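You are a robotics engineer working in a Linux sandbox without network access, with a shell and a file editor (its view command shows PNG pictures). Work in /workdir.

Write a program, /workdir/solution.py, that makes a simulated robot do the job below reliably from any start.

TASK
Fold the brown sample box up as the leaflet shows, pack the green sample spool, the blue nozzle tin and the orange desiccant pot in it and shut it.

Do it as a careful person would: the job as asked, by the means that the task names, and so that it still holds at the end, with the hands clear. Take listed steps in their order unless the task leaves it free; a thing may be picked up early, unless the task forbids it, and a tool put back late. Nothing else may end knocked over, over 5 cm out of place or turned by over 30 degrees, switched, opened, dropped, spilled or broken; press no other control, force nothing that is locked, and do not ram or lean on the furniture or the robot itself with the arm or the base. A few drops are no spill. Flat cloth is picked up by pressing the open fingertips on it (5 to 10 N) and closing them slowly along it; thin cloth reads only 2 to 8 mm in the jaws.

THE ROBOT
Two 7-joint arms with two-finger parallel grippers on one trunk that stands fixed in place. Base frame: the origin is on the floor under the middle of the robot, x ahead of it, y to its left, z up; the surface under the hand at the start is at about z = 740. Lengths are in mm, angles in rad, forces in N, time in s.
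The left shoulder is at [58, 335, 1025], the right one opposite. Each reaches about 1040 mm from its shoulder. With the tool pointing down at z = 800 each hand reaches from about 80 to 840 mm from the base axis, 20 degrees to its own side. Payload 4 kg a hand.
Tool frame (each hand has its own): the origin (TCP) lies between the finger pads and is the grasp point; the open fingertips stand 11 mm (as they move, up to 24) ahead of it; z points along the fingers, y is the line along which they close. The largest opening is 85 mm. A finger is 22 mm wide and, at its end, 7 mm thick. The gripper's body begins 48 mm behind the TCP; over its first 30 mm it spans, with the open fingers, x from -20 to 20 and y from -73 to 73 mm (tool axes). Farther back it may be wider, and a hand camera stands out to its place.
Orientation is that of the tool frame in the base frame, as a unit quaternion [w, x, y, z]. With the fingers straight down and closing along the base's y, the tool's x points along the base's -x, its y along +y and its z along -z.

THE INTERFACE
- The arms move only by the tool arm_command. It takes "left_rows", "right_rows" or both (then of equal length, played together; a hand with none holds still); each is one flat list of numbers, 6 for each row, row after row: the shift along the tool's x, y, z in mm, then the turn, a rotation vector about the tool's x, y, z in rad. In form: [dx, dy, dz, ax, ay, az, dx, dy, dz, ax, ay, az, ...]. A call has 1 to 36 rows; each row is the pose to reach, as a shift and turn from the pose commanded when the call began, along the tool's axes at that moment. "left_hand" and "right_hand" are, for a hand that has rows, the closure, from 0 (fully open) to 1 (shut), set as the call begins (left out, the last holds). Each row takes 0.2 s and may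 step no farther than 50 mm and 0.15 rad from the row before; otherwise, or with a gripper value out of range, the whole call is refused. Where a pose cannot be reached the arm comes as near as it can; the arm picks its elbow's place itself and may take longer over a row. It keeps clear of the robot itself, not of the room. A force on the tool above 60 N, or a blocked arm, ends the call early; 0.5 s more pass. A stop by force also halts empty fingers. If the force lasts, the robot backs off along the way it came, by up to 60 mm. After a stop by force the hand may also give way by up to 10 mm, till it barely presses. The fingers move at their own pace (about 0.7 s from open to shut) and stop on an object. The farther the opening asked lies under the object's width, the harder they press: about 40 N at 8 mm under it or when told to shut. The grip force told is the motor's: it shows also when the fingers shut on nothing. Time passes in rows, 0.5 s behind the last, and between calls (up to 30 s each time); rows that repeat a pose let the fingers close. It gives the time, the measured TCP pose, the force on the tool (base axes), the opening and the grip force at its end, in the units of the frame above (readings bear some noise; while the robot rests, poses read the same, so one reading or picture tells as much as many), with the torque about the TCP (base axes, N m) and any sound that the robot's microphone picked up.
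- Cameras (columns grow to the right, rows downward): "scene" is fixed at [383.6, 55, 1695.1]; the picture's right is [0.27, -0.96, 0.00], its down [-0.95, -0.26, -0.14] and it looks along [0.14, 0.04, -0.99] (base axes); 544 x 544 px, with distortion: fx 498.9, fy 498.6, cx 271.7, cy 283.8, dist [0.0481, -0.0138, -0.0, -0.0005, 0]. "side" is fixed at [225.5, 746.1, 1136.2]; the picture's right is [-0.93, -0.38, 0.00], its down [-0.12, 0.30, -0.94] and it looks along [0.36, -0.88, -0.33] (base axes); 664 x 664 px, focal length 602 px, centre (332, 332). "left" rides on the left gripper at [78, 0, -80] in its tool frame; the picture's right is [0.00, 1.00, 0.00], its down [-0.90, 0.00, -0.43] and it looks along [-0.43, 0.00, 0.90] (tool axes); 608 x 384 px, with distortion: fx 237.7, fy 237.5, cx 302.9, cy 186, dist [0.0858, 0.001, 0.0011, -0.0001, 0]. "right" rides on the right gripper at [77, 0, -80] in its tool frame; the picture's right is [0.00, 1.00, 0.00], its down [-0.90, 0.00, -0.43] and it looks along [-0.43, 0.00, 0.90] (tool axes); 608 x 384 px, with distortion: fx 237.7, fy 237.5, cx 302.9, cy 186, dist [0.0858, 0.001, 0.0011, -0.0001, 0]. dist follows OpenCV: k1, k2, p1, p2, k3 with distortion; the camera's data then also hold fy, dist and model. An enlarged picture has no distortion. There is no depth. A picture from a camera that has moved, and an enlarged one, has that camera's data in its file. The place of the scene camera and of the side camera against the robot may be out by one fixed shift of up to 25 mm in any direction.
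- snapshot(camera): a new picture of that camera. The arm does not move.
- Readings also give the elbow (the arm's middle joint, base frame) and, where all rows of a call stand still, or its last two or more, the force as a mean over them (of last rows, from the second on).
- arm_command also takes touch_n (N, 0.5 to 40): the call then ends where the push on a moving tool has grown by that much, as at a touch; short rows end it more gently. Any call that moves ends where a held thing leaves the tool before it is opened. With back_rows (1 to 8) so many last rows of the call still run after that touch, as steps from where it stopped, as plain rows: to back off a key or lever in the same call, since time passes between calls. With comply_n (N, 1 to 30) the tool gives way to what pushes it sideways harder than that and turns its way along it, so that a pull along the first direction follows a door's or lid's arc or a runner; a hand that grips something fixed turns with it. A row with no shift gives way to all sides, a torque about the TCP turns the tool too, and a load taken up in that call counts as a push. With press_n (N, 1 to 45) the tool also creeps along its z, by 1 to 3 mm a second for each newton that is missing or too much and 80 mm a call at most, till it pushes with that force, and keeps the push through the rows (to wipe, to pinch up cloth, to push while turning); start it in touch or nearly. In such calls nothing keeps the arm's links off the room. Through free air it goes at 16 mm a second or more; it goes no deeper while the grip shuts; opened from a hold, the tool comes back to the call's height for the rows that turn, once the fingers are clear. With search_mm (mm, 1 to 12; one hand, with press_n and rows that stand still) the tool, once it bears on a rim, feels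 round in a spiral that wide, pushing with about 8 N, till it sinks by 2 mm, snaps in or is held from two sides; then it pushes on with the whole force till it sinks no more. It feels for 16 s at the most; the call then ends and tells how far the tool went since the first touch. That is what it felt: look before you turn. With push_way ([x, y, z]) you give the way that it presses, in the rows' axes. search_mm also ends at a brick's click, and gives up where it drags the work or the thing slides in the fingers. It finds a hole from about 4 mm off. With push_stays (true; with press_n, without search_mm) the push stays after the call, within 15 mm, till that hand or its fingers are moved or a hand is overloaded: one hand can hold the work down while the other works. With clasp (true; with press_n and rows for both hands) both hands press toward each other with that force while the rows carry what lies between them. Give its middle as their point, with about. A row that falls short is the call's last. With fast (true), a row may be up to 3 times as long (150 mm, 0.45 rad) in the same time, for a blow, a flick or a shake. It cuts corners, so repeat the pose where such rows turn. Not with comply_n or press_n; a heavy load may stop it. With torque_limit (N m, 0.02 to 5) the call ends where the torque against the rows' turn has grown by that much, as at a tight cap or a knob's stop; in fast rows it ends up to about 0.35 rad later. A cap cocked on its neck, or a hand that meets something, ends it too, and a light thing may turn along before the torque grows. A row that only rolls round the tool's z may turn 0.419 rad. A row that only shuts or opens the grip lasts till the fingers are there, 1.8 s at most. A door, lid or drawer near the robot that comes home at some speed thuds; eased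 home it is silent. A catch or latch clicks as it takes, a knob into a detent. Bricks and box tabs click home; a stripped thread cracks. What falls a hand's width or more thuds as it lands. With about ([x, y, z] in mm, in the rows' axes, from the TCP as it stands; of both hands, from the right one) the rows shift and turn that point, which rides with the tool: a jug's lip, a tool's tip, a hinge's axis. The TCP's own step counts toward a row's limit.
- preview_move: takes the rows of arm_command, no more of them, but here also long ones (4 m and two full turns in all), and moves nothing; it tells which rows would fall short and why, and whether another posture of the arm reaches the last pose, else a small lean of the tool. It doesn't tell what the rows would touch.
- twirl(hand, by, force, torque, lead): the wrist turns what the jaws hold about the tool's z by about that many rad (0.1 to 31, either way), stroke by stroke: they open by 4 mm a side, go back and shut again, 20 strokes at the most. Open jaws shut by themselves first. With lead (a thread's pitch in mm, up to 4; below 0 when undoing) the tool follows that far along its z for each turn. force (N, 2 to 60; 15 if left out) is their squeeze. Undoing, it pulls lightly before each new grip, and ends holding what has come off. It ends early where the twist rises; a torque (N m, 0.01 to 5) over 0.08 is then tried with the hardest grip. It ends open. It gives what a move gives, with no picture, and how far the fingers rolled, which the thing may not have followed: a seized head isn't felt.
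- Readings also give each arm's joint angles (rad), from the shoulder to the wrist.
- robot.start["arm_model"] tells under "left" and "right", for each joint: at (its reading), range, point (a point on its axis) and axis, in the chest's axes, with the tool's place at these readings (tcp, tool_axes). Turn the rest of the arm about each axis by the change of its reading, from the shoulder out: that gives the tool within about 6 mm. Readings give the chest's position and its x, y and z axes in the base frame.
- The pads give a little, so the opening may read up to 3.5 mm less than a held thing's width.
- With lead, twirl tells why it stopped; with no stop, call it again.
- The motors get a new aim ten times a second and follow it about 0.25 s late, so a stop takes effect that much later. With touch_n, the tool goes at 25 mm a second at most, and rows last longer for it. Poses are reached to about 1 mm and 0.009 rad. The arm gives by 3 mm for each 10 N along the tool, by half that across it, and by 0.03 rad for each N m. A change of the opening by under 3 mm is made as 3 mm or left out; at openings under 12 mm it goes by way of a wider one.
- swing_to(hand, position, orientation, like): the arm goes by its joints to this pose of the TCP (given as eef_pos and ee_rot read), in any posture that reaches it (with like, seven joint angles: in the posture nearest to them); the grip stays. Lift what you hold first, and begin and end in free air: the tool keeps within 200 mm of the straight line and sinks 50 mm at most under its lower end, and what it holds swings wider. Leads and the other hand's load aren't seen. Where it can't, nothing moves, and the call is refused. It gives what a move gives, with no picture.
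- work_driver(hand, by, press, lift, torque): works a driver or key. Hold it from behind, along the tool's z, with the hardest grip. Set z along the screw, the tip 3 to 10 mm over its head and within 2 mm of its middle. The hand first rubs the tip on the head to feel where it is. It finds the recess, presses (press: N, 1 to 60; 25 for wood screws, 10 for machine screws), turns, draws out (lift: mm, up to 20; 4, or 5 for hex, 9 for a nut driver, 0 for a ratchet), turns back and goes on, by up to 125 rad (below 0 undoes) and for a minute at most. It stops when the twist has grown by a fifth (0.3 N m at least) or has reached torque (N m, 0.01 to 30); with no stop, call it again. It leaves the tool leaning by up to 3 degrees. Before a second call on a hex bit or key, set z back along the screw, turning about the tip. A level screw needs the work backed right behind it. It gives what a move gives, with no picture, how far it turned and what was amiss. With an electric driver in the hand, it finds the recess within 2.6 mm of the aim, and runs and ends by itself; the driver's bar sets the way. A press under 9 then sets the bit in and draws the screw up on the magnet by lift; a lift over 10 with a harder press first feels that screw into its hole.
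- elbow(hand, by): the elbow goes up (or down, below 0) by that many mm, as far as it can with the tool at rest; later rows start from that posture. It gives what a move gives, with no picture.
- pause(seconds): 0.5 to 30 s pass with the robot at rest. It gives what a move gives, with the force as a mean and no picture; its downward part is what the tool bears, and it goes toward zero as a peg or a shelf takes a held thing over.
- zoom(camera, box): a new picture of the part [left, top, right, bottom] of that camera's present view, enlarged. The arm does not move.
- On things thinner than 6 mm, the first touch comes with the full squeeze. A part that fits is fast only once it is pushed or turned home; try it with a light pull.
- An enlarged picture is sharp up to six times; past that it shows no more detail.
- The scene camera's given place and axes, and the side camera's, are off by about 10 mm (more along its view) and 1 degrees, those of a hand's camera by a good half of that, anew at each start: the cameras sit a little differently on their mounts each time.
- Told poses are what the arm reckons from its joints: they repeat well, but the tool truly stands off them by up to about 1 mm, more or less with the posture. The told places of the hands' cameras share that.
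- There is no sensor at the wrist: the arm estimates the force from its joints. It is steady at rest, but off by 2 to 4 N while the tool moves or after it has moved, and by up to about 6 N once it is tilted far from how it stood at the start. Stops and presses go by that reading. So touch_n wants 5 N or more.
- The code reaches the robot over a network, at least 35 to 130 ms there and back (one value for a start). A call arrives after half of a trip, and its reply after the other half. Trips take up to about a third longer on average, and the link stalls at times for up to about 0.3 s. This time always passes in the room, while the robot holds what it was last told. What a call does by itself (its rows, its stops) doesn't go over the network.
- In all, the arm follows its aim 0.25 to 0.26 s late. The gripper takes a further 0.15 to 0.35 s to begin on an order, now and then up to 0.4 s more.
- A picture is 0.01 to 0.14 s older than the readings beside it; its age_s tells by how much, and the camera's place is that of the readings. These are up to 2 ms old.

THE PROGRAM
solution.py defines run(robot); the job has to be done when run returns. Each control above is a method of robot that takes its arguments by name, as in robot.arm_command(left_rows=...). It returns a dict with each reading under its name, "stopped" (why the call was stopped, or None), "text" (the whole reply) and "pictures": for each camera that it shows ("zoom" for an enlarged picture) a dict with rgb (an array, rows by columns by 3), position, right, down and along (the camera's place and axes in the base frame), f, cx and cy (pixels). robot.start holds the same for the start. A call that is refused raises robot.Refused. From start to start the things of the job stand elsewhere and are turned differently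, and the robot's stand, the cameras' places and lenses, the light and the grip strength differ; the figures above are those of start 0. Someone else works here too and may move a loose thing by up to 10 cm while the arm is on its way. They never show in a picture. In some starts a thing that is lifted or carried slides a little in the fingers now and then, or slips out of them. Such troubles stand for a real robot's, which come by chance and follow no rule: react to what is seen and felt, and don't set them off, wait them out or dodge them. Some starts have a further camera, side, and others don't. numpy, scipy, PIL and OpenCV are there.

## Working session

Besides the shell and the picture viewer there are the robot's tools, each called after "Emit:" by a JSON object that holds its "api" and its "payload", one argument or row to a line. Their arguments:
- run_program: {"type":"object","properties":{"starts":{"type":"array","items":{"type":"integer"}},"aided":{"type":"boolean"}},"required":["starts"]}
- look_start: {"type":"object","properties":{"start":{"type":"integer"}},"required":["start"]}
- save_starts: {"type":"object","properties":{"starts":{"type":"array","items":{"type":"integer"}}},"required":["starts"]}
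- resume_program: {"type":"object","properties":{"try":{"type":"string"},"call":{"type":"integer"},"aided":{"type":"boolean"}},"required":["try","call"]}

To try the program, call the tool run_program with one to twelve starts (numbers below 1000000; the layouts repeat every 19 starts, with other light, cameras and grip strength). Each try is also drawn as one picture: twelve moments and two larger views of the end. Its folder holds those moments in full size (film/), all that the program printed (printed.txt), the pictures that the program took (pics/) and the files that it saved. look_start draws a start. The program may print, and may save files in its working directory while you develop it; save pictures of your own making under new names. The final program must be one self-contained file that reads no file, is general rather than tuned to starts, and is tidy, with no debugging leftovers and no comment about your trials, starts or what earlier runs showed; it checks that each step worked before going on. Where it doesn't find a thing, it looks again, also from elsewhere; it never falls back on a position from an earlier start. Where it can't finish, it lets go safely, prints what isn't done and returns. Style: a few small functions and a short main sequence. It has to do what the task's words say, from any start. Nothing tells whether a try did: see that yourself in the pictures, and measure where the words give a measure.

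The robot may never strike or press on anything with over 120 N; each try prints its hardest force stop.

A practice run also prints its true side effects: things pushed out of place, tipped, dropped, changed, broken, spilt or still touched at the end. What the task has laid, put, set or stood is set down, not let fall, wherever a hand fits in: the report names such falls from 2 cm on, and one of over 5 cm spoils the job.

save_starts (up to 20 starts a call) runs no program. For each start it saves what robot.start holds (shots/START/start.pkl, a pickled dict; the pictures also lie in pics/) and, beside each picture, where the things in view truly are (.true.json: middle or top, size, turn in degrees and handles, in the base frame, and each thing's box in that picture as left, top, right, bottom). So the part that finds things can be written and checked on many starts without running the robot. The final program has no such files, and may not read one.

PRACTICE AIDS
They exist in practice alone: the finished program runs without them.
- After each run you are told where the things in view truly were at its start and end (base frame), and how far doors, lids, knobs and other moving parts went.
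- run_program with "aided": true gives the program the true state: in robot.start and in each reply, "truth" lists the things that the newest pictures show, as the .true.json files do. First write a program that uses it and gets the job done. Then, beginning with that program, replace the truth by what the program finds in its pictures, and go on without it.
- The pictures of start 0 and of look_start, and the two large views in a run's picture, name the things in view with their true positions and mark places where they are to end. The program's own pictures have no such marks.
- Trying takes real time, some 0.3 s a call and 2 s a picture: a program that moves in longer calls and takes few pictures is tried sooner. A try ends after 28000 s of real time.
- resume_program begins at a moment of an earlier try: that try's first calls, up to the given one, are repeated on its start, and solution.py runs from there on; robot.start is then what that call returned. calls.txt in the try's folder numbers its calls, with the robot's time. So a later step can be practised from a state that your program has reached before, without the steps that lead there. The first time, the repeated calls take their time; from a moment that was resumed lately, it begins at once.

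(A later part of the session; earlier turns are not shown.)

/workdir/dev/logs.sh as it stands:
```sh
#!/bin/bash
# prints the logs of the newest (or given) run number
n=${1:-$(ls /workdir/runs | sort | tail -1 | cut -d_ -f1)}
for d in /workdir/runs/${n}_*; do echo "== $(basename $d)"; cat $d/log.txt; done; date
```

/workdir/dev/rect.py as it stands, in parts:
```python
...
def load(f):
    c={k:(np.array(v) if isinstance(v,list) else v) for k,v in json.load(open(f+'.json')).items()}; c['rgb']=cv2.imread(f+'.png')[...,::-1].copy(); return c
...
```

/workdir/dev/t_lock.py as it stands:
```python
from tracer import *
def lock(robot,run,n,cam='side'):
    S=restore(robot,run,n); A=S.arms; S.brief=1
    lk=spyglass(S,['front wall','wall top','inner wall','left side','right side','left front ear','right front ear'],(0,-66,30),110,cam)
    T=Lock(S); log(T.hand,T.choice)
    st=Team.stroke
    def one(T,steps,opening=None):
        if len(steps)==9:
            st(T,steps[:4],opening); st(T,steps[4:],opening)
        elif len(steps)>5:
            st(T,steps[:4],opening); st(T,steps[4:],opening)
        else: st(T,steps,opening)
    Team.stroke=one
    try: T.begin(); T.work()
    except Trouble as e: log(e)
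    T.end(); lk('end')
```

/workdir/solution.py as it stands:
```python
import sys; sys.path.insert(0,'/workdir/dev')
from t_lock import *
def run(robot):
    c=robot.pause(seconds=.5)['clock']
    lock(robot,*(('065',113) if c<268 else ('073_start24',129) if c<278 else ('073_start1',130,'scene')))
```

```bash
cd /workdir && cat parts/d_steps.py
```

```text
# ---------------------------------------------------------------- folding the tray

FLOOR = 2.5         # the height at which fingertips bear on flat card
BEAR = 15.          # N with which a finger bears on an edge, so that friction lifts it
SET = 6.            # s for which a crease is held overbent, so that it stays


def chain_end(lengths, bends, short=0.):
    """Where the outer face of a chain of bent panels ends, less short: (out from the crease, up)."""
    slopes = np.cumsum(bends)
    lengths = np.r_[lengths[:-1], lengths[-1] - short]
    return np.array([lengths @ cos(slopes) + 1.5 * sin(slopes[-1]),
                     lengths @ sin(slopes) + 1.5 - 1.5 * cos(slopes[-1])])


def push(slope, along, across):
    """A force toward the crease along a panel at this slope, and across it the way it folds."""
    return across * unit(slope + 90) - along * unit(slope)


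def holder_options(box, spots):
    """Ways to press on the card, at one or more points each; the hand leans only along its narrow side."""
    for spot, heading, lean in itertools.product(spots, range(0, 360, 45), (0, -10, 10, -20, 20)):
        points = np.atleast_2d(spot) + [0, 0, FINGER * abs(sin(lean))]
        yield 0., None, [box.pose(point, heading, lean * unit(heading)) for point in points]


class Team:
    """A step in which one hand holds the card down, and answers each push, while the other works on it.

    Making a team plans the step.  Its bends are those at which the creases should rest afterward.
    """
    height, weight, openings = TRAVEL, 28., (0, 0)      # of the way in; N of the hold; of worker and holder

    def __init__(self, scene, options, holds):
        self.scene, self.arms = scene, scene.arms
        workers, holders = (ranked(ways, scene.obstacles(), self.height) for ways in (options, holds))
        for _ in range(30):
            self.cost, work, hold = best_pair(workers, holders, self.mismatch)
            unfit = [plan for plan in (work, hold) if plan and not scene.allows(plan)]
            if not unfit:
                break
            workers, holders = ([plan for plan in plans if plan is not unfit[0]] for plans in (workers, holders))
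        if unfit or not work:
            raise Trouble('no room for both hands')
        self.hand, self.choice, self.path = work.hand, work.choice, work.path
        self.holder, (self.spot, *self.later) = hold.hand, hold.path

    def mismatch(self, choice, hold):
        return 0.

    def holding(self, force=(0, 0, 0)):
        return pressing(self.holder, self.spot, [-force[0], -force[1], -self.weight])

    def begin(self):
        self.arms.enter(self.holder, self.spot, self.openings[1], self.height)
        self.arms.move({self.holder: [raised(self.spot, 60)]})
        self.scene.confirm()
        self.arms.move({self.holder: [raised(self.spot, 12), self.spot, self.holding()]})
        self.arms.enter(self.hand, self.path[0], self.openings[0], self.height)

    def stroke(self, steps, opening=None):
        """Runs the working hand through (pose, force)."""
        turns = lambda pose: 360 * np.round((self.path[0][3] - pose[3]) / 360)
        work = [pressing(self.hand, pose + [0, 0, 0, turns(pose), 0, 0], force) for pose, force in steps]
        self.arms.move({self.hand: work, self.holder: [self.holding(force) for _, force in steps]},
                       None if opening is None else {self.hand: opening})

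    def glide(self, poses, opening=None):
        self.stroke([(pose, np.zeros(3)) for pose in poses], opening)

    def end(self):
        for hand, opening in zip((self.hand, self.holder), self.openings):
            if self.arms.opening(hand) < opening - 5:
                self.arms.grip(hand, opening)
        self.arms.park(self.hand, height=self.height)
        if self.arms.aim[self.holder][2] < self.spot[2]:
            self.arms.move({self.holder: [self.spot]})
        self.arms.park(self.holder, height=self.height)

    def done(self):
        return all(abs(self.scene.bends[name] - bend) < 18 for name, bend in self.bends.items())


def at_crease(crease, choice, place, force=(0, 0), tilt=0.):
    """The pose and force for shut fingers whose inner lower edge is at place, (out, up) from the crease."""
    spot, heading, lean = choice[0], choice[1], np.add(choice[2], [tilt, 0])
    axes = tool_axes([0, 0, 0, heading, *lean])
    tip = [place[0], spot, place[1] + 7 * abs(axes[2, 1])] + FINGER * axes[:, 0] * np.sign(axes[0, 0])
    return crease.pose(tip, heading, lean), spin([force[0], 0, force[1]], crease.yaw)


class Fold(Team):
    """Folds a chain of panels about a crease whose frame has x pointing out along the flat card."""
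    shares, slope, grip, force = [1], 60, 7, 8

    def __init__(self, scene, crease, spots, holds):
        self.crease, self.length = crease, sum(self.lengths)
        reach = [(self.length + 7, 0), (self.length / 2, self.length / 2), chain_end(self.lengths, self.shapes[-1], 8)]
        usable = [spot for spot in spots if not scene.brink(crease.world([self.length, spot, 0]))]
        choices = itertools.product(usable, (0, 180), itertools.product((0, -8), (0, -12, 12, -22, 22)))
        options = [(abs(choice[0]) / 25 - choice[2][0] / 2, choice, [at_crease(crease, choice, place)[0] for place in reach])
                   for choice in choices]
        super().__init__(scene, options, holder_options(scene.box, [(*hold, FLOOR) for hold in holds]))

    def mismatch(self, choice, hold):
        return abs(self.crease.local(hold[:3])[1] - choice[0]) / 12

    def trace(self, points):
        self.stroke([at_crease(self.crease, self.choice, *point) for point in points])

    def feel_edge(self, force):
        """Bears on the flat panel's edge and sets the crease by where that is."""
        start, edge = self.length + 7, (self.length, 0)
        self.trace([((start, 10),), ((start, 0), (0, -5))])
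        for _ in range(3):
            self.trace([(edge, (-force, -5))] * 2)
            miss = (self.arms.pose(self.hand) - at_crease(self.crease, self.choice, edge)[0])[:2] @ unit(self.crease.yaw)
            self.crease = self.crease.part(miss, 0, 0)
            if abs(miss) < 2:
                return
        raise Trouble('no edge where the panel should end')

    def lift(self):
        """Lifts the edge by friction, far enough to leave it standing off the table."""
        for force in (BEAR, BEAR + 3, BEAR + 6):
            self.feel_edge(force)
            points = [(chain_end(self.lengths, np.multiply(self.shares, s)), push(s, force, min(s / 6 - 2, 3)))
                      for s in np.arange(0, self.slope + 1, 5)]
            self.trace(points[:7])
            held = np.linalg.norm(self.arms.give(self.hand)) > 4
            if held:
                self.trace(points[7:])
                self.arms.wait(2)
            (out, up), far = points[-1 if held else 6][0], self.length + 7
            self.trace([((out + 10, up + 2),), ((far, up * 0.7),), ((far, 1),)])
            if held:
                return
        raise Trouble('the edge slips off the fingers')

    def bend(self):
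        """Pushes the panels through their shapes, reaching past the edge, and holds the last."""
        points = []
        for bends in self.shapes:
            slope = sum(bends)
            place = chain_end(self.lengths, bends, self.grip * (slope >= 90)) - [0, self.grip * (slope < 90)]
            points.append((np.maximum(place, [-np.inf, 1]), push(slope, 4 * max(0, cos(slope)), 4)))
        self.trace(points + [(points[-1][0], push(slope, 0, self.force))])
        self.arms.wait(SET)
        self.trace([(place,) for place, _ in points[:len(points) // 4:-1]])

    def work(self):
        if sum(max(0, self.scene.bends.get(name, 0)) for name in self.bends) < 20:
            self.lift()
        else:
            self.trace([((self.length + 7, 1),)])
        self.bend()


class Side(Fold):
    lengths, grip, force, shapes = [41.3], 8, 10, np.linspace([20], [153], 12)

    def __init__(self, scene, side):
        sign, self.bends = SIDES[side], {f'{side} side': 88, f'{side} front ear': -24, f'{side} back ear': -24}
        super().__init__(scene, scene.box.part(91.5 * sign, 0, 90 - 90 * sign), (0, -30, 30),
                         [(-55 * sign, y) for y in (-30, 0, 30)])


class Ears(Team):
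    """Swings in the two ears of a side, and sets that side upright again."""

    def __init__(self, scene, side):
        self.box, self.sign = scene.box, SIDES[side]
        self.bends = {f'{side} front ear': 86, f'{side} back ear': 86}
        leans = [(0, 0)] + [lean * unit(way) for lean in (10, 20) for way in range(0, 360, 45)]
        options = [(0., choice, [pose for end in (-1, 1) for pose in self.sweep(choice, end)[::2]])
                   for choice in itertools.product(range(0, 360, 45), leans)]
        super().__init__(scene, options, holder_options(self.box, [(-50 * self.sign, y, FLOOR) for y in (-25, 0, 25)]))

    def touching(self, choice, point, way):
        """The pose of shut fingers beside an upright panel that passes through the point and faces this way."""
        axes, (point, out) = tool_axes([0, 0, 0, choice[0], *choice[1]]), np.array([point, [*unit(way), 0]]) * [self.sign, 1, 1]
        return self.box.pose(point + out * (1.5 + abs(out @ axes[:, :2]) @ [FINGER, 9] + 25 * max(0, out @ axes[:, 2])), *choice)

    def sweep(self, choice, end):
        """Poses that swing an ear round; the fingers roll toward its root, so as not to drag the side in."""
        return [self.touching(choice, [*[92.5, 65.7 * end] + np.interp(angle, [10, 90], [43, 28]) * unit(end * (angle + 90)), 12],
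                              end * angle) for angle in np.linspace(-55, 152, 15)]

    def work(self):
        for end in (-1, 1):
            poses = self.sweep(self.choice, end)
            self.glide([raised(poses[0], 62)] + poses)
            self.arms.wait(SET)
            self.glide(poses[:7:-1] + [raised(poses[8], 62)])
        self.glide([self.touching(self.choice, [x, 0, z], 0) for x, z in ((110, 62), (110, 26), *[(88, 26)] * 3, (110, 26))])


class Front(Fold):
    """Raises the front wall with its top and the inner wall."""
    lengths, shares, slope, grip, force = [41.1, 6.8, 38.1], (0, 0.7, 0.3), 65, 16, 4
    shapes = [(0, 15, 3), (0, 24, 6), (8, 32, 10), (20, 38, 13), (35, 40, 13), (50, 40, 13), (70, 36, 12), (92, 32, 8)]
    bends = {'front wall': 49, 'wall top': 24, 'inner wall': 7}

    def __init__(self, scene):
        super().__init__(scene, scene.box.part(0, -69, -90), (0, -20, 20), [(x, 45) for x in (-30, 0, 30)])

    def work(self):
        super().work()
        self.trace([((60, 50),)])


def drawback(opening):
    """How far the open fingertips stand behind the shut ones."""
    return 57 * (cos(5.9) - np.sqrt(1 - (opening / 114 - sin(5.9)) ** 2))


def straddling(crease, choice, place, opening, lean):
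    """The pose of open jaws, leaning outward, whose inner pad ends at place, (out, up) from the crease."""
    spot, heading, aside = choice
    out, up = place + opening / 2 * unit(-lean) - drawback(opening) * unit(90 - lean)
    return crease.pose([out, spot, up], heading, (lean, aside))


class Lock(Team):
    """One hand rolls the inner wall over the ears and pinches it; the other then presses its tabs home."""
    height, openings, bends = 110., (44, 0), {'front wall': 90, 'wall top': 84, 'inner wall': 96}
    # Bends of the three creases and the hand's lean, for each opening of the jaws.
    stages = [[((30, 24, 7), 10), ((49, 24, 7), 14), ((70, 30, 15), 20), ((86, 30, 18), 25), ((86, 36, 30), 25),
               ((87, 45, 45), 25)], [((90, 55, 55), 25)], [((90, 65, 63), 22)], [((90, 74, 68), 12)], [((90, 82, 71), 2)]]

    def __init__(self, scene):
        self.crease = scene.box.part(0, -69, -90)
        options = [(0., choice, [self.rolling(choice, *self.stages[i][0])[0] for i in (0, 1, -1)])
                   for choice in itertools.product((-35, 35), (-90, 90), (0, -10, 10))]
        super().__init__(scene, options, holder_options(scene.box, [[(x / 2, 45, FLOOR), (x, -64, 44)] for x in (-72, 72)]))

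    def rolling(self, choice, bends, lean):
        """The pose, force and opening that hold the panels in this shape."""
        place = chain_end(Front.lengths, bends, 8) + 7 * np.clip((180 - lean - sum(bends)) / 15, 0, 1) * unit(-lean)
        opening = 44 if sum(bends) < 180 else (1.5 - place[0]) / cos(lean)
        return straddling(self.crease, choice, place, opening, lean), [0, 0, 3 * min(0, cos(sum(bends)))], opening

    def pinch(self, opening, pull=0.):
        """Moves the jaws on the doubled wall, low down, while the hand pulls it outward."""
        width = self.arms.opening(self.hand)
        pose = straddling(self.crease, self.choice, np.array([1.5 - width, 6]), width, 0)
        self.stroke([(pose, spin([pull, 0, 0], self.crease.yaw))] * 4, opening)

    def work(self):
        self.arms.clicks = 0
        for stage in self.stages:
            steps = [self.rolling(self.choice, *shape) for shape in stage]
            self.stroke([step[:2] for step in steps + steps[-1:] * 2], steps[-1][2])
        self.pinch(29)
        for _ in range(8):
            self.pinch(0, 14)
            if self.arms.opening(self.hand) < 12.5:
                break
            self.pinch(self.arms.opening(self.hand) + 4, 14)
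        self.pinch(0)
        floor, self.spot = self.spot, self.later[0]
        self.arms.move({self.holder: [floor, raised(floor, 62), raised(self.spot, 62), self.spot, self.holding()]})
        for _ in range(4):
            self.pinch(15)
            if self.arms.clicks >= 2:
                return
            self.pinch(0)
        self.pinch(70)
        raise Trouble('the tabs do not click')

    def done(self):
        return self.arms.clicks >= 2 or super().done()


# ---------------------------------------------------------------- folding the lid

class Wing(Fold):
    lengths, shapes = [31], np.linspace([20], [168], 13)

    def __init__(self, scene, side):
        sign, self.bends = SIDES[side], {f'{side} wing': 101}
        super().__init__(scene, scene.box.part(86.8 * sign, 187, 90 - 90 * sign), (0, -12, 12),
                         [(-48 * sign, y) for y in (160, 187, 210)])


class Flap(Fold):
    """Bends the flap only so far that it springs against the front wall, which keeps the lid shut."""
    lengths, shapes, bends = [32.4], np.linspace([20], [95], 13), {'flap': 59}

    def __init__(self, scene):
        super().__init__(scene, scene.box.part(0, 238, 90), (0, -40, 40), [(x, 135) for x in (-50, 0, 50)])


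BACK = 41.2         # the back wall's height


class Back(Team):
    """One hand holds a side wall; the other swings the back wall up by a wing, which keeps the lid straight."""
    height, weight, openings, bends = 185., 0., (30, 24), {'back wall': 40}

    def __init__(self, scene):
        self.crease = scene.box.part(0, 69, 90)
        options = [(0., choice, [self.on_wing(choice, bend) for bend in (0, 45, 90)])
                   for choice in itertools.product((-85.5, 85.5), (0, 180))]
        holds = [(0., None, [scene.box.pose([x, -28, 24], heading, (0, -lean))])
                 for x, heading, lean in itertools.product((-91.5, 91.5), (-90, 90), (20, 35))]
        super().__init__(scene, options, holds)

    def on_wing(self, choice, bend, off=0.):
        """The pose of jaws on a wing when the back wall stands at this angle, or drawn off it."""
        spot, heading = choice
        lean = 42 - 0.8 * bend
        out, up = chain_end([BACK + 62], [bend]) + 18 * unit(bend + 90) + off * unit(90 - lean)
        return self.crease.pose([out, spot, up], heading, (lean, 0))

    def work(self):
        swing = lambda bends: [self.on_wing(self.choice, bend) for bend in bends]
        self.arms.grip(self.holder, 0)
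        self.glide(swing([0]))
        self.glide(swing([0] * 4), 0)
        self.glide(swing(range(0, 91, 6)))
        self.arms.wait(SET)
        self.glide(swing(range(90, 50, -6)))
        self.glide(swing([54] * 4), 30)
        self.glide([self.on_wing(self.choice, 54, 40)])


class Shut(Team):
    """One hand rolls the lid over; the other backs the front wall, then tucks the flap in."""
    height, weight, bends = 185., 0., {'back wall': 87, 'lid': 92, 'flap': 89}
    # Bends of the back wall and the lid, how far from its crease the lid is pushed, the hand's lean and its push.
    roll = [(16, 0, 145, 45, 0), (20, 0, 104, 45, 0), (40, 0, 104, 45, 0), (55, 4, 100, 45, 0), (70, 8, 100, 40, 0),
            (72, 8, 36, 35, 0), (80, 9, 36, 28, 1), (90, 12, 36, 20, 2), (90, 25, 36, 15, 4), (90, 40, 36, 10, 4),
            (90, 52, 36, 8, 4), (89, 66, 36, 8, 4)]
    # The way of the finger that tucks the flap in, (out, up) from the front wall's foot, and its push.
    tuck = [((16, 36), 0), ((16, 74), 0), ((7, 74), 0), ((1, 60), 2), ((-5, 50), 4), ((-10, 46), 5)]

    def __init__(self, scene):
        self.crease, self.front = scene.box.part(0, 69, 90), scene.box.part(0, -69, -90)
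        options = [(0., choice, [self.closing(choice, *self.roll[i])[0] for i in (0, 3, 5, 7, -1)])
                   for choice in itertools.product([0], [0], [(0, 0), (0, -10), (0, 10)])]
        tuck = [at_crease(self.front, (0, 0, (0, 0)), place)[0] for place, _ in self.tuck]
        super().__init__(scene, options, [(0., None, [at_crease(self.front, (0, 0, (20, 0)), (3, 28))[0]] + tuck)])

    def closing(self, choice, wall, lid, reach, tilt, force):
        return at_crease(self.crease, choice, chain_end([BACK, reach], [wall, lid]), push(wall + lid, 0, force), tilt)

    def close(self, *shapes):
        self.stroke([self.closing(self.choice, *shape) for shape in shapes])

    def work(self):
        self.close(*self.roll)
        way = [pressing(self.holder, pose, spin([-force, 0, 0], self.front.yaw))
               for pose, (_, force) in zip(self.later, self.tuck)]
        self.arms.move({self.holder: way})
        stop, self.spot = self.spot, way[-1]
        self.close((88, 78, 36, 0, 9), (88, 86, 36, 0, 12), (88, 86, 36, 0, 12))
        self.arms.move({self.holder: [self.later[3], self.later[0], stop]})
        self.spot, self.height = stop, TRAVEL
        self.close((90, 60, 40, 8, 0), (90, 78, 100, 8, 0), (90, 88, 100, 8, 3), *[(90, 91, 102, 8, 5)] * 3)
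```

```bash
cd /workdir && cat parts/e_main.py; cat dev/load.py dev/exp.py dev/show.py; ls dev
```

```text
# ---------------------------------------------------------------- moving things

class Solo:
    """A step for one hand.  Making it plans it."""
    bends = {}

    def __init__(self, scene, options, but=None):
        self.scene, self.arms = scene, scene.arms
        plan = next(filter(scene.allows, ranked(options, scene.obstacles(but))[:30]), None)
        if not plan:
            raise Trouble('no hand can get there')
        self.cost, self.hand, self.choice, self.path, _ = plan

    def end(self):
        self.arms.park(self.hand)


def grasp(frame, size, heading, lean, height=0.):
    """The pose and opening of jaws that hold an item standing in this frame, at this height."""
    width = size[heading % 180 == 0]
    up = 5 + FINGER * abs(sin(lean)) - drawback(width)
    aside = (up - size[2] / 2) * np.tan(np.radians(lean))
    return frame.pose([*aside * unit(heading), up + height], heading, lean * unit(heading)), width


def walls(box):
    """Small balls that cover the tray's walls."""
    corners = [(44, 69), (91.5, 66), (91.5, -66), (-91.5, -66), (-91.5, 66), (-44, 69)]
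    rim = refine(np.pad(corners, [(0, 0), (0, 4)]), 8)[:, :3]
    return np.array([[*box.world(point + [0, 0, z]), 3] for point in rim for z in (10, 25, 40)])


class Pack(Solo):
    """Picks an item up and sets it down at its place in the tray."""

    def __init__(self, scene, name):
        self.name, self.item, (size, place, _, _) = name, scene.items[name], ITEMS[name]
        obstacles, options = np.vstack([scene.obstacles(name), walls(scene.box)]), []
        for heading, lean, turn in itertools.product(range(0, 360, 15), (0, -12, 12, -24, 24), (0, 180)):
            if size[0] == size[1] or heading % 90 == 0:
                goal = scene.box.part(*place, turn + (90 if size[0] != size[1] else -heading))
                (pick, width), (put, _) = grasp(self.item, size, heading, lean), grasp(goal, size, heading, lean, 3)
                put[3] = pick[3] + wrap(put[3] - pick[3])
                room = min(gap(arm_balls('left', np.array([pick, raised(pick, 30)]), width + slack), obstacles[:, :3], obstacles[:, 3])
                           for slack in (0, 22))
                path = [pick, pick + [0, 0, 49, 0, 0, 0], put + [0, 0, 46, 0, 0, 0], put]
                options.append((abs(put[3] - pick[3]) / 90 + max(0, 8 - room) * 2, width, path))
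        super().__init__(scene, options, name)

    def begin(self):
        """Hovers over the item and aims by the hand's own camera."""
        self.arms.enter(self.hand, self.path[0], self.choice + 22)
        self.arms.move({self.hand: [self.path[1]] * 2})
        item = find_item(self.scene.view(self.hand), ITEMS[self.name], self.item.origin, 14)
        if not item or not item.near(Frame(*self.item.origin[:2], item.yaw), 14):
            raise Trouble(f'the {self.name} has been moved')
        self.path[:2, :3] += item.origin - self.item.origin

    def work(self):
        pick, up, over, put = self.path
        self.arms.move({self.hand: [up, pick]})
        self.arms.grip(self.hand, self.choice - 6)
        if abs(self.arms.opening(self.hand) - self.choice + 1) > 4:
            raise Trouble(f'the {self.name} is not in the fingers')
        self.arms.move({self.hand: [up, over]}, step=30, carrying=True)
        self.scene.confirm()
        self.arms.move({self.hand: [put + [0, 0, 8, 0, 0, 0], put]}, step=30, carrying=True)

    def end(self):
        """Lets go; an item that is still up in the fingers goes back to where it stood first."""
        pick, up, _, put = self.path
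        aim = self.arms.aim[self.hand]
        if aim[2] > put[2] + 4 and abs(self.arms.opening(self.hand) - self.choice + 1) < 4:
            self.arms.move({self.hand: [raised(aim, up[2]), up, pick]}, step=30)
        self.arms.grip(self.hand, max(self.choice + 12, self.arms.opening(self.hand)))
        super().end()

    def done(self):
        return self.scene.packed(self.name)


class Slide(Solo):
    """Slides the box through these frames: the tray by its front wall, the flat blank under the fingertips."""

    def __init__(self, scene, frames):
        self.goal, self.tray = frames[-1], scene.bends.get('inner wall', 0) > 70
        if self.tray:
            options = [(0., None, [frame.pose([0, -65.6, 15], heading) for frame in frames]) for heading in (0, 180)]
        else:
            options = holder_options(scene.box, [[scene.box.local(frame.world([0, 35, FLOOR])) for frame in frames]])
        super().__init__(scene, options)

    def begin(self):
        self.arms.enter(self.hand, self.path[0], 30 * self.tray)
        self.arms.move({self.hand: [raised(self.path[0], 60)]})
        self.scene.confirm()

    def work(self):
        self.arms.move({self.hand: [raised(self.path[0], 12), self.path[0]]})
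        self.arms.grip(self.hand, 0)
        self.scene.box = self.goal
        path = [pressing(self.hand, pose, [0, 0, 0 if self.tray else -15]) for pose in self.path]
        self.arms.move({self.hand: path + [self.path[-1]]}, step=20, carrying=True)

    def end(self):
        self.arms.grip(self.hand, 30 * self.tray)
        super().end()

    def done(self):
        return self.scene.box.near(self.goal, 30)


def route(box, x, y, yaw):
    """Frames that lead from the box's to this one, turning about the middle of the open box."""
    start, goal = box.part(0, 100, 0), Frame(x, y, box.yaw + wrap(yaw - box.yaw)).part(0, 100, 0)
    way = np.linspace([*start.origin[:2], start.yaw], [*goal.origin[:2], goal.yaw], 16)
    return [Frame(*values).part(0, -100, 0) for values in way]


def blank_routes(scene):
    """Ways to drag the blank a little, each with what speaks against it."""
    for shift in itertools.product(range(-180, 61, 20), range(-120, 121, 30)):
        x, y = scene.box.origin[:2] + shift
        if x > scene.top[0, 0] + 95:
            yield 10 * any(shift) + np.hypot(*shift) / 12 + np.hypot(x - 480, y) / 15, route(scene.box, x, y, scene.box.yaw)


def tray_routes(scene):
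    """Ways to turn the tray so that its lid lies to the left, where both hands reach all of it."""
    for x, y, yaw in itertools.product(scene.top[0, 0] + np.arange(80, 300, 25), range(-140, 61, 25), (-12, 0)):
        yield np.hypot(x - min(490, scene.top[1, 0] - 270), y + 30) / 10, route(scene.box, x, y, yaw)


def make_room(scene, steps, routes):
    """Slides the box, if that helps, to where these steps are easiest."""
    trial, rated = copy.copy(scene), []
    trial.arms = None
    for cost, frames in sorted(routes(scene), key=lambda option: option[0]):
        if len(rated) < 4 and scene.passable(frames):
            trial.box = frames[-1]
            trial.items = {name: frame for name, frame in scene.items.items() if not scene.packed(name)}
            try:
                cost += Slide(scene, frames).cost / 2 + sum(kind(trial, *details).cost for kind, *details in steps)
                rated.append((cost, frames))
            except Trouble:
                pass
    if not rated:
        raise Trouble('there is no place where the hands can do that')
    frames = min(rated, key=lambda option: option[0])[1]
    if not frames[-1].near(scene.box, 1):
        attempt(scene, Slide(scene, frames))


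# ---------------------------------------------------------------- the job

TRAY = [(Side, 'left'), (Side, 'right'), (Ears, 'left'), (Ears, 'right'), (Front,), (Lock,)]
LID = [(Wing, 'left'), (Wing, 'right'), (Flap,), (Back,), (Shut,)]


def attempt(scene, step):
    """Does a step, clears the hands and looks whether it has worked."""
    try:
        step.begin()
        step.work()
    except Trouble as trouble:
        print(f'{type(step).__name__}: {trouble}')
    step.end()
    scene.look(step.bends)
    if step.done():
        scene.bends.update(step.bends)
        return True


def work_through(scene, steps, routes):
    """Does these steps in their order, with the box where there is room for them."""
    make_room(scene, steps, routes)
    for index, (kind, *details) in enumerate(steps):
        for _ in range(4):
            try:
                step = kind(scene, *details)
            except Trouble:
                make_room(scene, steps[index:], routes)
                continue
            if attempt(scene, step):
                break
        else:
            raise Trouble(f'the step {kind.__name__} {" ".join(details)} keeps failing')


def pack(scene):
    for _ in range(10):
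        name = next((name for name in ITEMS if not scene.packed(name)), None)
        if not name:
            return
        if name not in scene.items:
            scene.search(name)
        attempt(scene, Pack(scene, name))
    raise Trouble(f'the {name} is not packed')


def run(robot):
    arms = Arms(robot)
    scene = Scene(arms)
    try:
        arms.park(*HANDS)
        scene.survey()
        work_through(scene, TRAY, blank_routes)
        pack(scene)
        work_through(scene, LID, tray_routes)
        print('The box is packed and shut.')
    except Trouble as trouble:
        print(f'Not done: {trouble}')
import glob
for _f in sorted(glob.glob('/workdir/parts/*.py')): exec(compile(open(_f).read(),_f,'exec'))
np.set_printoptions(precision=1,suppress=True,linewidth=200)
from load import *
import pickle
_log=None
def log(*a):
    global _log
    if _log is None: _log=open('log.txt','a')
    print(*a,file=_log,flush=True)
def short(n): return {'lid':'lid','lid flap':'flap','front wall':'fw','wall top':'top','inner wall':'iw','back wall':'bw'}.get(n,''.join(w[0] for w in n.split()).upper())
TRUE={}
def take(rep):
    new={t['name'].replace('brown sample box ',''):t for t in rep.get('truth',[]) or []}
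    TRUE.update(new); return new
def truth(robot,tag='',cam='scene'):
    new=take(robot.snapshot(camera=cam)); b=TRUE['brown sample box']
    log(tag,'BOX',b['centre'],b['yaw'],b['tilt'],' '.join(f"{short(n)}={t['now']:.0f}" for n,t in sorted(new.items()) if abs(t.get('now',0))>0.5))
    return Frame(b['centre'][0],b['centre'][1],b['yaw'])
def resume(robot):
    robot.start=dict(robot.pause(seconds=0.5)); return Arms(robot)
def say(A,F,*hs,tag=''):
    for h in hs: log(f"  {tag} t{A.reading['clock']:.0f} {h[0]} tip",F.local(A.pose(h)[:3]),'give',spin(A.give(h),-F.yaw),'F',spin(A.reading[h+'_contact_force'],-F.yaw),'w',A.opening(h))
_cams={}
def view(robot,p,size=130,cam='side'):
    if cam not in _cams or cam in HANDS: _cams[cam]=robot.snapshot(camera=cam)['pictures'][cam]
    c=_cams[cam]; H,W=c['rgb'].shape[:2]
    d=p+[0,0,740]-c['position']; z=d@c['along']; u=c['cx']+c['f']*(d@c['right'])/z; v=c['cy']+c['f']*(d@c['down'])/z; r=size*c['f']/z
    return take(robot.zoom(camera=cam,box=[int(max(0,u-r)),int(max(0,v-r)),int(min(W,u+r)),int(min(H,v+r))]))
class Aided:
    """Stands in for the vision."""
    def __init__(s,robot): s.robot=robot; take(robot.start); s.look()
    def look(s,tag=''):
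        s.box=truth(s.robot,tag); return s.box
    def item(s,name):
        t=TRUE[name]; return Frame(*t['centre'][:2],t['yaw'])
    def obstacles(s,but=None):
        return np.array([[*t['centre'][:2],t['centre'][2]-740,np.hypot(*t['size'][:2])/2*(0.75 if 'tin' not in n else 1)] for n,t in TRUE.items() if n in ITEMS and n!=but]+[[0,0,-999,1]])

def spy(A):
    """Logs stops and sounds."""
    call=A.call
    def c(control,**k):
        r=call(control,**k)
        h=re.findall('heard:.*',r['text'])
        if r['stopped'] or h or 'short by' in r['text']: log(f"  t{r['clock']:.0f}",(r['stopped'] or '')[:70],h,re.findall('.*short by.*',r['text']))
        return r
    A.call=c; return A
def items(F): log('  items',{n.split()[-1]:(F.local(np.array(t['centre'])-[0,0,740]).round().tolist(),round(wrap(t['yaw']-F.yaw)),t['tilt']) for n,t in TRUE.items() if n in ITEMS})
import sys,glob,cv2,numpy as np,os
d=sorted(glob.glob('/workdir/runs/*'),key=os.path.getmtime)[-1] if len(sys.argv)<2 or sys.argv[1]=='-' else glob.glob('/workdir/runs/'+sys.argv[1]+'*')[0]
pat=sys.argv[2] if len(sys.argv)>2 else 'zoom'
W=int(sys.argv[3]) if len(sys.argv)>3 else 400
print(d)
if os.path.exists(d+'/log.txt') and len(sys.argv)<5: print(open(d+'/log.txt').read())
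fs=[f for f in sorted(glob.glob(d+'/pics/*.png')) if any(p in os.path.basename(f) for p in pat.split(',')) and not os.path.basename(f).startswith('000')]
if fs:
    ims=[]
    for f in fs:
        im=cv2.imread(f); im=cv2.resize(im,(W,int(W*im.shape[0]/im.shape[1])),interpolation=cv2.INTER_AREA)
        cv2.putText(im,os.path.basename(f)[:-4],(3,14),0,.5,(0,255,255),1); ims.append(im)
    H=max(i.shape[0] for i in ims); ims=[cv2.copyMakeBorder(i,0,H-i.shape[0],0,0,0) for i in ims]
    c=min(len(ims),max(1,1600//W)); ims+=[np.zeros_like(ims[0])]*(-len(ims)%c)
    cv2.imwrite('/tmp/a.png',np.vstack([np.hstack(ims[i:i+c]) for i in range(0,len(ims),c)]))
__pycache__
d_steps_old.py
exp.py
lib.py
load.py
logs.sh
off.py
prim.py
rect.py
replay.py
show.py
sol_lid.py
t_lock.py
tracer.py
```

```bash
cd /workdir && cat > dev/traced.sh <<'EOF'
#!/bin/bash
printf "import sys; sys.path.insert(0,'/workdir/dev')\nfrom tracer import traced as run\n" > /workdir/solution.py
EOF
cat > dev/build.sh <<'EOF'
#!/bin/bash
# concatenates the parts into the self-contained program
cd /workdir; python3 - <<'P'
import glob
open('solution.py','w').write('\n\n'.join(open(f).read() for f in sorted(glob.glob('parts/*.py'))))
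P
python3 -c "import solution" && wc solution.py
EOF
chmod +x dev/*.sh; dev/traced.sh; which git; mkdir -p backup && cp -r parts backup/parts_ctx7
```

```text
which: no git in (/usr/local/sbin:/usr/local/bin:/usr/sbin:/usr/bin:/sbin:/bin)
```

Emit:
{"api": "run_program", "payload": {
  "starts": [24,1],
  "aided": true
}}

```text
start 24: the program ran to its end; ended at 533 s after 369 calls; force stops 0; side effects: none; picture: runs/083_start24/film.png
truly, at the start (base frame, mm): brown sample box middle [512.0, -54.0, 741.0], turned -69.0 degrees; green sample spool middle [559.0, 197.0, 752.0], turned 22.0 degrees; brown sample box inside top [513.0, -53.0, 743.0], turned -69.0 degrees; blue nozzle tin middle [422.0, -258.0, 750.0], turned -37.0 degrees; orange desiccant pot middle [642.0, -249.0, 754.0], turned -116.0 degrees; brown sample box right front ear middle [466.0, -191.0, 741.0], turned to -0.0 degrees (shut 90.0, open 0.0); brown sample box left side middle [472.0, 51.0, 741.0], turned to 0.0 degrees (shut 90.0, open 0.0); brown sample box left back ear middle [555.0, 82.0, 741.0], turned to 0.0 degrees (shut 90.0, open 0.0); brown sample box left front ear middle [387.0, 19.0, 741.0], turned to -0.0 degrees (shut 90.0, open 0.0); brown sample box right side middle [551.0, -159.0, 741.0], turned to 0.0 degrees (shut 90.0, open 0.0); brown sample box wall top middle [405.0, -94.0, 741.0], turned to -0.0 degrees (shut 90.0, open 0.0); brown sample box front wall middle [428.0, -86.0, 741.0], turned to -0.0 degrees (shut 90.0, open 0.0); brown sample box inner wall middle [383.0, -102.0, 741.0], turned to -0.0 degrees (shut 90.0, open 0.0); brown sample box left lid wing middle [641.0, 104.0, 741.0], turned to 0.0 degrees (shut 90.0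, open 0.0); brown sample box right back ear middle [634.0, -127.0, 741.0], turned to 0.0 degrees (shut 90.0, open 0.0); brown sample box back wall middle [596.0, -22.0, 741.0], turned to -0.0 degrees (shut 90.0, open 0.0)
truly, at the end (base frame, mm): brown sample box middle [511.0, -54.0, 741.0], turned -69.0 degrees; green sample spool middle [502.0, -8.0, 755.0], turned 114.0 degrees; brown sample box inside top [512.0, -53.0, 743.0], turned -69.0 degrees; blue nozzle tin middle [524.0, -61.0, 753.0], turned 20.0 degrees; orange desiccant pot middle [642.0, -249.0, 754.0], turned -116.0 degrees; yellow cloth middle [613.0, 479.0, 758.0], its own corners [[541.0, 550.0, 743.0], [611.0, 472.0, 743.0], [738.0, 434.0, 743.0], [544.0, 466.0, 743.0]], 25% lying open; brown sample box right front ear middle [473.0, -139.0, 762.0], turned to 89.5 degrees (shut 90.0, open 0.0); brown sample box right side middle [544.0, -139.0, 762.0], turned to 89.9 degrees (shut 90.0, open 0.0); brown sample box wall top middle [449.0, -78.0, 783.0], turned to 80.6 degrees (shut 90.0, open 0.0); brown sample box front wall middle [446.0, -79.0, 762.0], turned to 89.4 degrees (shut 90.0, open 0.0); brown sample box inner wall middle [453.0, -76.0, 763.0], turned to 98.3 degrees (shut 90.0, open 0.0); planet carrier middle [669.0, -596.0, 758.0], turned -81.0 degrees; brown sample box left side middle [478.0, 32.0, 762.0], turned to 90.0 degrees (shut 90.0, open 0.0); brown sample box left front ear middle [426.0, -16.0, 762.0], turned to 89.5 degrees (shut 90.0, open 0.0); brown sample box right back ear middle [599.0, -92.0, 762.0], turned to 84.0 degrees (shut 90.0, open 0.0)
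truly, parts that move: brown sample box right front ear turns from 90 (shut) to 0 (open) degrees: -0 at the start, -54.7 to 144.1 on the way, 89.5 at the end; brown sample box left side turns from 90 (shut) to 0 (open) degrees: 0 at the start, 0 to 154.4 on the way, 90 at the end; brown sample box left back ear turns from 90 (shut) to 0 (open) degrees: 0 at the start, -58.5 to 151.9 on the way, 88.7 at the end; brown sample box left front ear turns from 90 (shut) to 0 (open) degrees: -0 at the start, -58.5 to 147.7 on the way, 89.5 at the end; brown sample box right side turns from 90 (shut) to 0 (open) degrees: 0 at the start, 0 to 153.4 on the way, 89.9 at the end; brown sample box wall top turns from 90 (shut) to 0 (open) degrees: -0 at the start, -0.1 to 97.3 on the way, 80.6 at the end; brown sample box front wall turns from 90 (shut) to 0 (open) degrees: -0 at the start, -0.1 to 90.7 on the way, 89.4 at the end; brown sample box inner wall turns from 90 (shut) to 0 (open) degrees: -0 at the start, -0.1 to 109.5 on the way, 98.3 at the end

start 1: the program ran to its end; ended at 488 s after 266 calls; force stops 0; side effects: none; picture: runs/083_start1/film.png
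truly, at the start (base frame, mm): brown sample box middle [498.0, 44.0, 741.0], turned -94.0 degrees; green sample spool middle [534.0, 223.0, 752.0], turned 136.0 degrees; brown sample box inside top [499.0, 44.0, 743.0], turned -94.0 degrees; blue nozzle tin middle [514.0, -198.0, 750.0], turned -149.0 degrees; orange desiccant pot middle [360.0, -187.0, 754.0], turned -66.0 degrees; brown sample box left side middle [506.0, 156.0, 741.0], turned to 0.0 degrees (shut 90.0, open 0.0); brown sample box left back ear middle [595.0, 149.0, 741.0], turned to 0.0 degrees (shut 90.0, open 0.0); brown sample box left front ear middle [415.0, 163.0, 741.0], turned to -0.0 degrees (shut 90.0, open 0.0); brown sample box right side middle [489.0, -68.0, 741.0], turned to 0.0 degrees (shut 90.0, open 0.0); brown sample box right back ear middle [578.0, -74.0, 741.0], turned to 0.0 degrees (shut 90.0, open 0.0); brown sample box right front ear middle [398.0, -60.0, 741.0], turned to -0.0 degrees (shut 90.0, open 0.0); brown sample box front wall middle [408.0, 51.0, 741.0], turned to -0.0 degrees (shut 90.0, open 0.0); brown sample box back wall middle [587.0, 37.0, 741.0], turned to -0.0 degrees (shut 90.0, open 0.0); brown sample box left lid wing middle [682.0, 132.0, 741.0], turned to 0.0 degrees (shut 90.0, open 0.0); brown sample box wall top middle [384.0, 53.0, 741.0], turned to -0.0 degrees (shut 90.0, open 0.0); brown sample box inner wall middle [361.0, 55.0, 741.0], turned to 0.0 degrees (shut 90.0, open 0.0)
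truly, at the end (base frame, mm): brown sample box middle [491.0, -40.0, 741.0], turned 0.0 degrees; green sample spool middle [446.0, -29.0, 755.0], turned -134.0 degrees; brown sample box inside top [491.0, -38.0, 743.0], turned 0.0 degrees; blue nozzle tin middle [501.0, -28.0, 753.0], turned -91.0 degrees; orange desiccant pot middle [545.0, -31.0, 757.0], turned 24.0 degrees; brown sample box lid flap middle [491.0, 214.0, 742.0], turned to 0.3 degrees (shut 90.0, open 0.0); yellow cloth middle [563.0, 529.0, 758.0], its own corners [[491.0, 599.0, 743.0], [561.0, 522.0, 743.0], [688.0, 484.0, 743.0], [494.0, 516.0, 743.0]], 25% lying open; brown sample box left lid wing middle [389.0, 137.0, 742.0], turned to 0.1 degrees (shut 90.0, open 0.0); brown sample box left front ear middle [425.0, -106.0, 762.0], turned to 89.5 degrees (shut 90.0, open 0.0); brown sample box lid middle [491.0, 134.0, 741.0], turned to -0.0 degrees (shut 90.0, open 0.0); brown sample box wall top middle [491.0, -106.0, 782.0], turned to 91.8 degrees (shut 90.0, open 0.0); planet carrier middle [619.0, -546.0, 758.0], turned -81.0 degrees; brown sample box front wall middle [491.0, -109.0, 762.0], turned to 89.3 degrees (shut 90.0, open 0.0); brown sample box inner wall middle [491.0, -102.0, 762.0], turned to 87.2 degrees (shut 90.0, open 0.0); ring gear middle [579.0, -672.0, 754.0], turned -108.0 degrees; brown sample box right front ear middle [557.0, -106.0, 762.0], turned to 89.5 degrees (shut 90.0, open 0.0)
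truly, parts that move: brown sample box left side turns from 90 (shut) to 0 (open) degrees: 0 at the start, 0 to 150 on the way, 89.9 at the end; brown sample box left back ear turns from 90 (shut) to 0 (open) degrees: 0 at the start, -42.4 to 144 on the way, 83.8 at the end; brown sample box left front ear turns from 90 (shut) to 0 (open) degrees: -0 at the start, -42.4 to 146 on the way, 89.5 at the end; brown sample box right side turns from 90 (shut) to 0 (open) degrees: 0 at the start, 0 to 155.5 on the way, 90.4 at the end; brown sample box right back ear turns from 90 (shut) to 0 (open) degrees: 0 at the start, -62.1 to 150.5 on the way, 88.3 at the end; brown sample box right front ear turns from 90 (shut) to 0 (open) degrees: -0 at the start, -62.2 to 150.8 on the way, 89.5 at the end; brown sample box front wall turns from 90 (shut) to 0 (open) degrees: -0 at the start, -0.2 to 90.8 on the way, 89.3 at the end; brown sample box back wall turns from 90 (shut) to 0 (open) degrees: -0 at the start, -0.6 to 0.3 on the way, -0 at the end
```

```bash
cd /workdir && dev/logs.sh; cat runs/083_start24/printed.txt runs/083_start1/printed.txt
```

```text
== 083_start1
  look t34 #22 box [498.   45.6 -94.5] err [-1.6 -0.1 -0.5] 
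Side  left 11 (30, 0, (0, 12))
  look t97 #52 box [497.4  44.3 -94.2] err [-0.4  0.4 -0.2] LS=87~88 LBE=-19~-24 LFE=-19~-24
Side  right 8 (0, 0, (0, 0))
  look t140 #73 box [497.3  44.9 -94.2] err [-0.9  0.3 -0.2] RS=90~88 RBE=0~-24 RFE=-32~-24
Ears  left 10 (180, array([-10.,   0.]))
  look t191 #92 box [497.5  44.5 -94.1] err [-0.5  0.4 -0.1] LBE=84~86 LFE=84~86 RBE=-32
Ears  right 10 (90, (0, 0))
  look t238 #111 box [497.4  45.9 -94.4] err [-1.9  0.3 -0.4] RBE=-32~86 RFE=87~86
Front  left 14 (0, 0, (0, 0))
  look t286 #134 box [498.9  45.8 -94.4] err [-0.8 -0.1  0.6] RBE=88 fw=49~49 top=23~24 iw=7~7
Lock  right 20 (35, 90, 10)
   t326 #157  heard: click, click
  look t336 #164 box [498.9  47.8 -94.8] err [-1.7 -0.3  0.2] LFE=90 fw=89~90 top=95~84 iw=85~96
Pack blue nozzle tin right 3 39
   hover (0.91, array([-2., -8.])) [-0.  -3.5]
  look t356 #177 box [498.9  47.7 -94.7] err [-1.7 -0.3  0.3] 
   at [ 9.  11.8 13. ]
Pack green sample spool left 3 56
   hover (0.89, array([0., 0.])) [-0.  -0.5]
  look t376 #190 box [498.9  47.7 -94.8] err [-1.7 -0.3  0.2] 
   at [-47.    9.9  15. ]
Pack orange desiccant pot right 3 35
   hover (0.53, array([ 4., -4.])) [ 4.  -0.5]
  look t394 #203 box [498.8  47.7 -94.8] err [-1.7 -0.3  0.2]   pot off [6.  2.5]
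   at [51.4  9.5 17. ]
Slide  left 3 
  look t415 #218 box [492.  -40.4   0.1] err [ 1.  -0.4  0.1]   pot off [9.  1.5]
Wing  right 12 (12, 0, (0, 0))
   t428 #225  right hand out of reach, approached as far as the arm can: row 20 (row 20: the arm would meet the other arm; short by 27
  ! Wing: a pose is out of reach
  look t435 #230 box [491.9 -39.6   0. ] err [0.9 1.4 0. ] LW=0~0  pot off [9.  1.5]
  NOT DONE
Wing  right 12 (12, 0, (0, 0))
   t445 #237  right hand out of reach, approached as far as the arm can: row 14 (row 14: the arm would meet the other arm; short by 25
  ! Wing: a pose is out of reach
  look t452 #242 box [491.8 -40.2   0.1] err [ 0.8 -0.2  0.1] LW=0~0  pot off [9.  1.5]
  NOT DONE
Wing  right 12 (12, 0, (0, 0))
   t462 #249  right hand out of reach, approached as far as the arm can: row 13 (row 13: the arm would meet the other arm; short by 27
  ! Wing: a pose is out of reach
  look t469 #254 box [491.8 -39.3   0.1] err [0.8 0.7 0.1] LW=0~0  pot off [7.  3.5]
  NOT DONE
Wing  right 12 (12, 0, (0, 0))
   t480 #261  right hand out of reach, approached as far as the arm can: row 14 (row 14: the arm would meet the other arm; short by 27
  ! Wing: a pose is out of reach
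  look t487 #266 box [491.7 -39.1   0.2] err [0.7 0.9 0.2] LW=0~0  pot off [7.  3.5]
  NOT DONE
  ! Not done: the step Wing left keeps failing
== 083_start24
  look t35 #22 box [511.2 -54.5 -69.2] err [ 0.2 -0.9 -0.2] 
Side  left 9 (0, 0, (0, 0))
  look t90 #47 box [511.3 -54.6 -69.2] err [ 0.3 -0.9 -0.2] LS=90~88 LBE=-29~-24 LFE=-29~-24
Side  right 7 (0, 0, (0, 0))
  look t131 #68 box [511.2 -54.3 -69.2] err [ 0.3  0.1 -0.2] RFE=-26~-24 RS=89~88 RBE=-26~-24
Ears  left 9 (90, (0, 0))
  look t179 #87 box [510.9 -54.8 -69. ] err [ 0.7 -0.3 -0. ] LBE=-29~86 LFE=86~86
Ears  right 10 (0, array([10.,  0.]))
  look t227 #106 box [510.8 -54.7 -69.1] err [ 0.6 -0.4 -0.1] RFE=83~86 LBE=89 RBE=84~86
Front  right 16 (20, 0, (0, 0))
  look t273 #129 box [511.4 -54.9 -68.9] err [1.  0.1 0.1] top=10~24 fw=50~49 iw=23~7
Lock  left 25 (-35, -90, -10)
   t306 #156  heard: click, click
  look t314 #162 box [510.7 -54.  -68.5] err [-0.1 -0.2  0.5] RFE=90 top=81~84 fw=89~90 iw=98~96
Pack blue nozzle tin right 3 39
   hover (0.9, array([-2.,  0.])) [ 0.2 -0.5]
  look t332 #175 box [510.6 -53.8 -68.6] err [-0.3 -0.3  0.4] 
   at [10.3 10.  13. ]
Pack green sample spool left 5 56
   hover (0.92, array([0., 2.])) [-0.8  0.5]
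   t342 #198 stopped in row 6 (left hand): the held thing left the tool; the comman
  ! Pack: stopped in row 6 (left hand): the held thing left the tool; the commanded pose is now the measured one
  look t347 #202 box [510.2 -52.9 -68.8] err [-1.3 -0.4  0.2] 
  NOT DONE
   at [-210.9  125.9   12. ]
Pack green sample spool left 5 56
   hover None None
  ! Pack: the green sample spool has been moved
  look t357 #227 box [510.3 -53.  -68.7] err [-1.2 -0.3  0.3] 
  NOT DONE
   at [-270.4   77.    12. ]
Pack green sample spool left 5 56
   hover (0.92, array([0., 4.])) [0.2 1.5]
  look t375 #256 box [510.3 -53.  -68.7] err [-1.2 -0.3  0.3]  NO pool
  NOT DONE
   at [-44.9   8.7  15. ]
Pack green sample spool right 4 56
   hover None None
  ! Pack: the green sample spool has been moved
  look t400 #272 box [510.3 -53.  -68.7] err [-1.2 -0.3  0.3]  NO pool
  NOT DONE
   at [-44.9   8.7  15. ]
Pack green sample spool right 12 56
   hover (0.72, array([2., 4.])) [ 1.2 -1.5]
  look t430 #293 box [510.5 -53.7 -68.6] err [-0.5 -0.3  0.4]  NO pool
  NOT DONE
   at [-47.7   9.7  15. ]
Pack green sample spool right 4 56
   hover None None
  ! Pack: the green sample spool has been moved
  look t452 #309 box [510.3 -53.  -68.7] err [-1.2 -0.3  0.3]  NO pool
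  NOT DONE
   at [-47.7   9.7  15. ]
Pack green sample spool right 9 56
   hover (0.76, array([2., 2.])) [ 1.2 -2.5]
  look t481 #331 box [510.2 -53.  -68.7] err [-1.3 -0.3  0.3]  NO pool
  NOT DONE
   at [-48.6  10.1  15. ]
Pack green sample spool right 4 56
   hover None None
  ! Pack: the green sample spool has been moved
  look t504 #347 box [510.5 -53.7 -68.6] err [-0.4 -0.3  0.4]  NO pool
  NOT DONE
   at [-48.6  10.1  15. ]
Pack green sample spool right 9 56
   hover (0.76, array([2., 4.])) [ 1.2 -1.5]
  look t532 #369 box [510.6 -53.7 -68.6] err [-0.4 -0.3  0.4]  NO pool
  NOT DONE
   at [-46.2   8.1  15. ]
  ! Not done: the green sample spool is not packed
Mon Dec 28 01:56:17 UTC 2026
```

```bash
cd /workdir && ls runs/083_start24/pics | tail -40 | tr '\n' ' '; python3 - <<'E'
import pickle,cv2,numpy as np
ims=[]
for r,n in (('083_start24',256),('083_start1',203)):
    d=pickle.load(open(f'/workdir/runs/{r}/look{n}.pkl','rb'))
    for k in ('wide','close'):
        im=cv2.imdecode(d[k]['rgb'],1)[...,::-1]; print(im.shape); ims.append(cv2.resize(im,(640,640)))
cv2.imwrite('/tmp/a.png',np.vstack([np.hstack(ims[:2]),np.hstack(ims[2:])]))
E
```

```text
341_left.json 341_left.png 343_left.json 343_left.png 346_left.json 346_left.png 352_right.json 352_right.png 356_scene.json 356_scene.png 360_scene.json 360_scene.png 361_zoom.json 361_zoom.png 363_left.json 363_left.png 365_left.json 365_left.png 368_left.json 368_left.png 373_right.json 373_right.png 376_scene.json 376_scene.png 377_zoom.json 377_zoom.png 379_left.json 379_left.png 381_left.json 381_left.png 384_left.json 384_left.png 390_right.json 390_right.png 394_scene.json 394_scene.png 398_scene.json 398_scene.png 399_zoom.json 399_zoom.png (544, 544, 3)
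(544, 544, 3)
(544, 544, 3)
(544, 544, 3)
```

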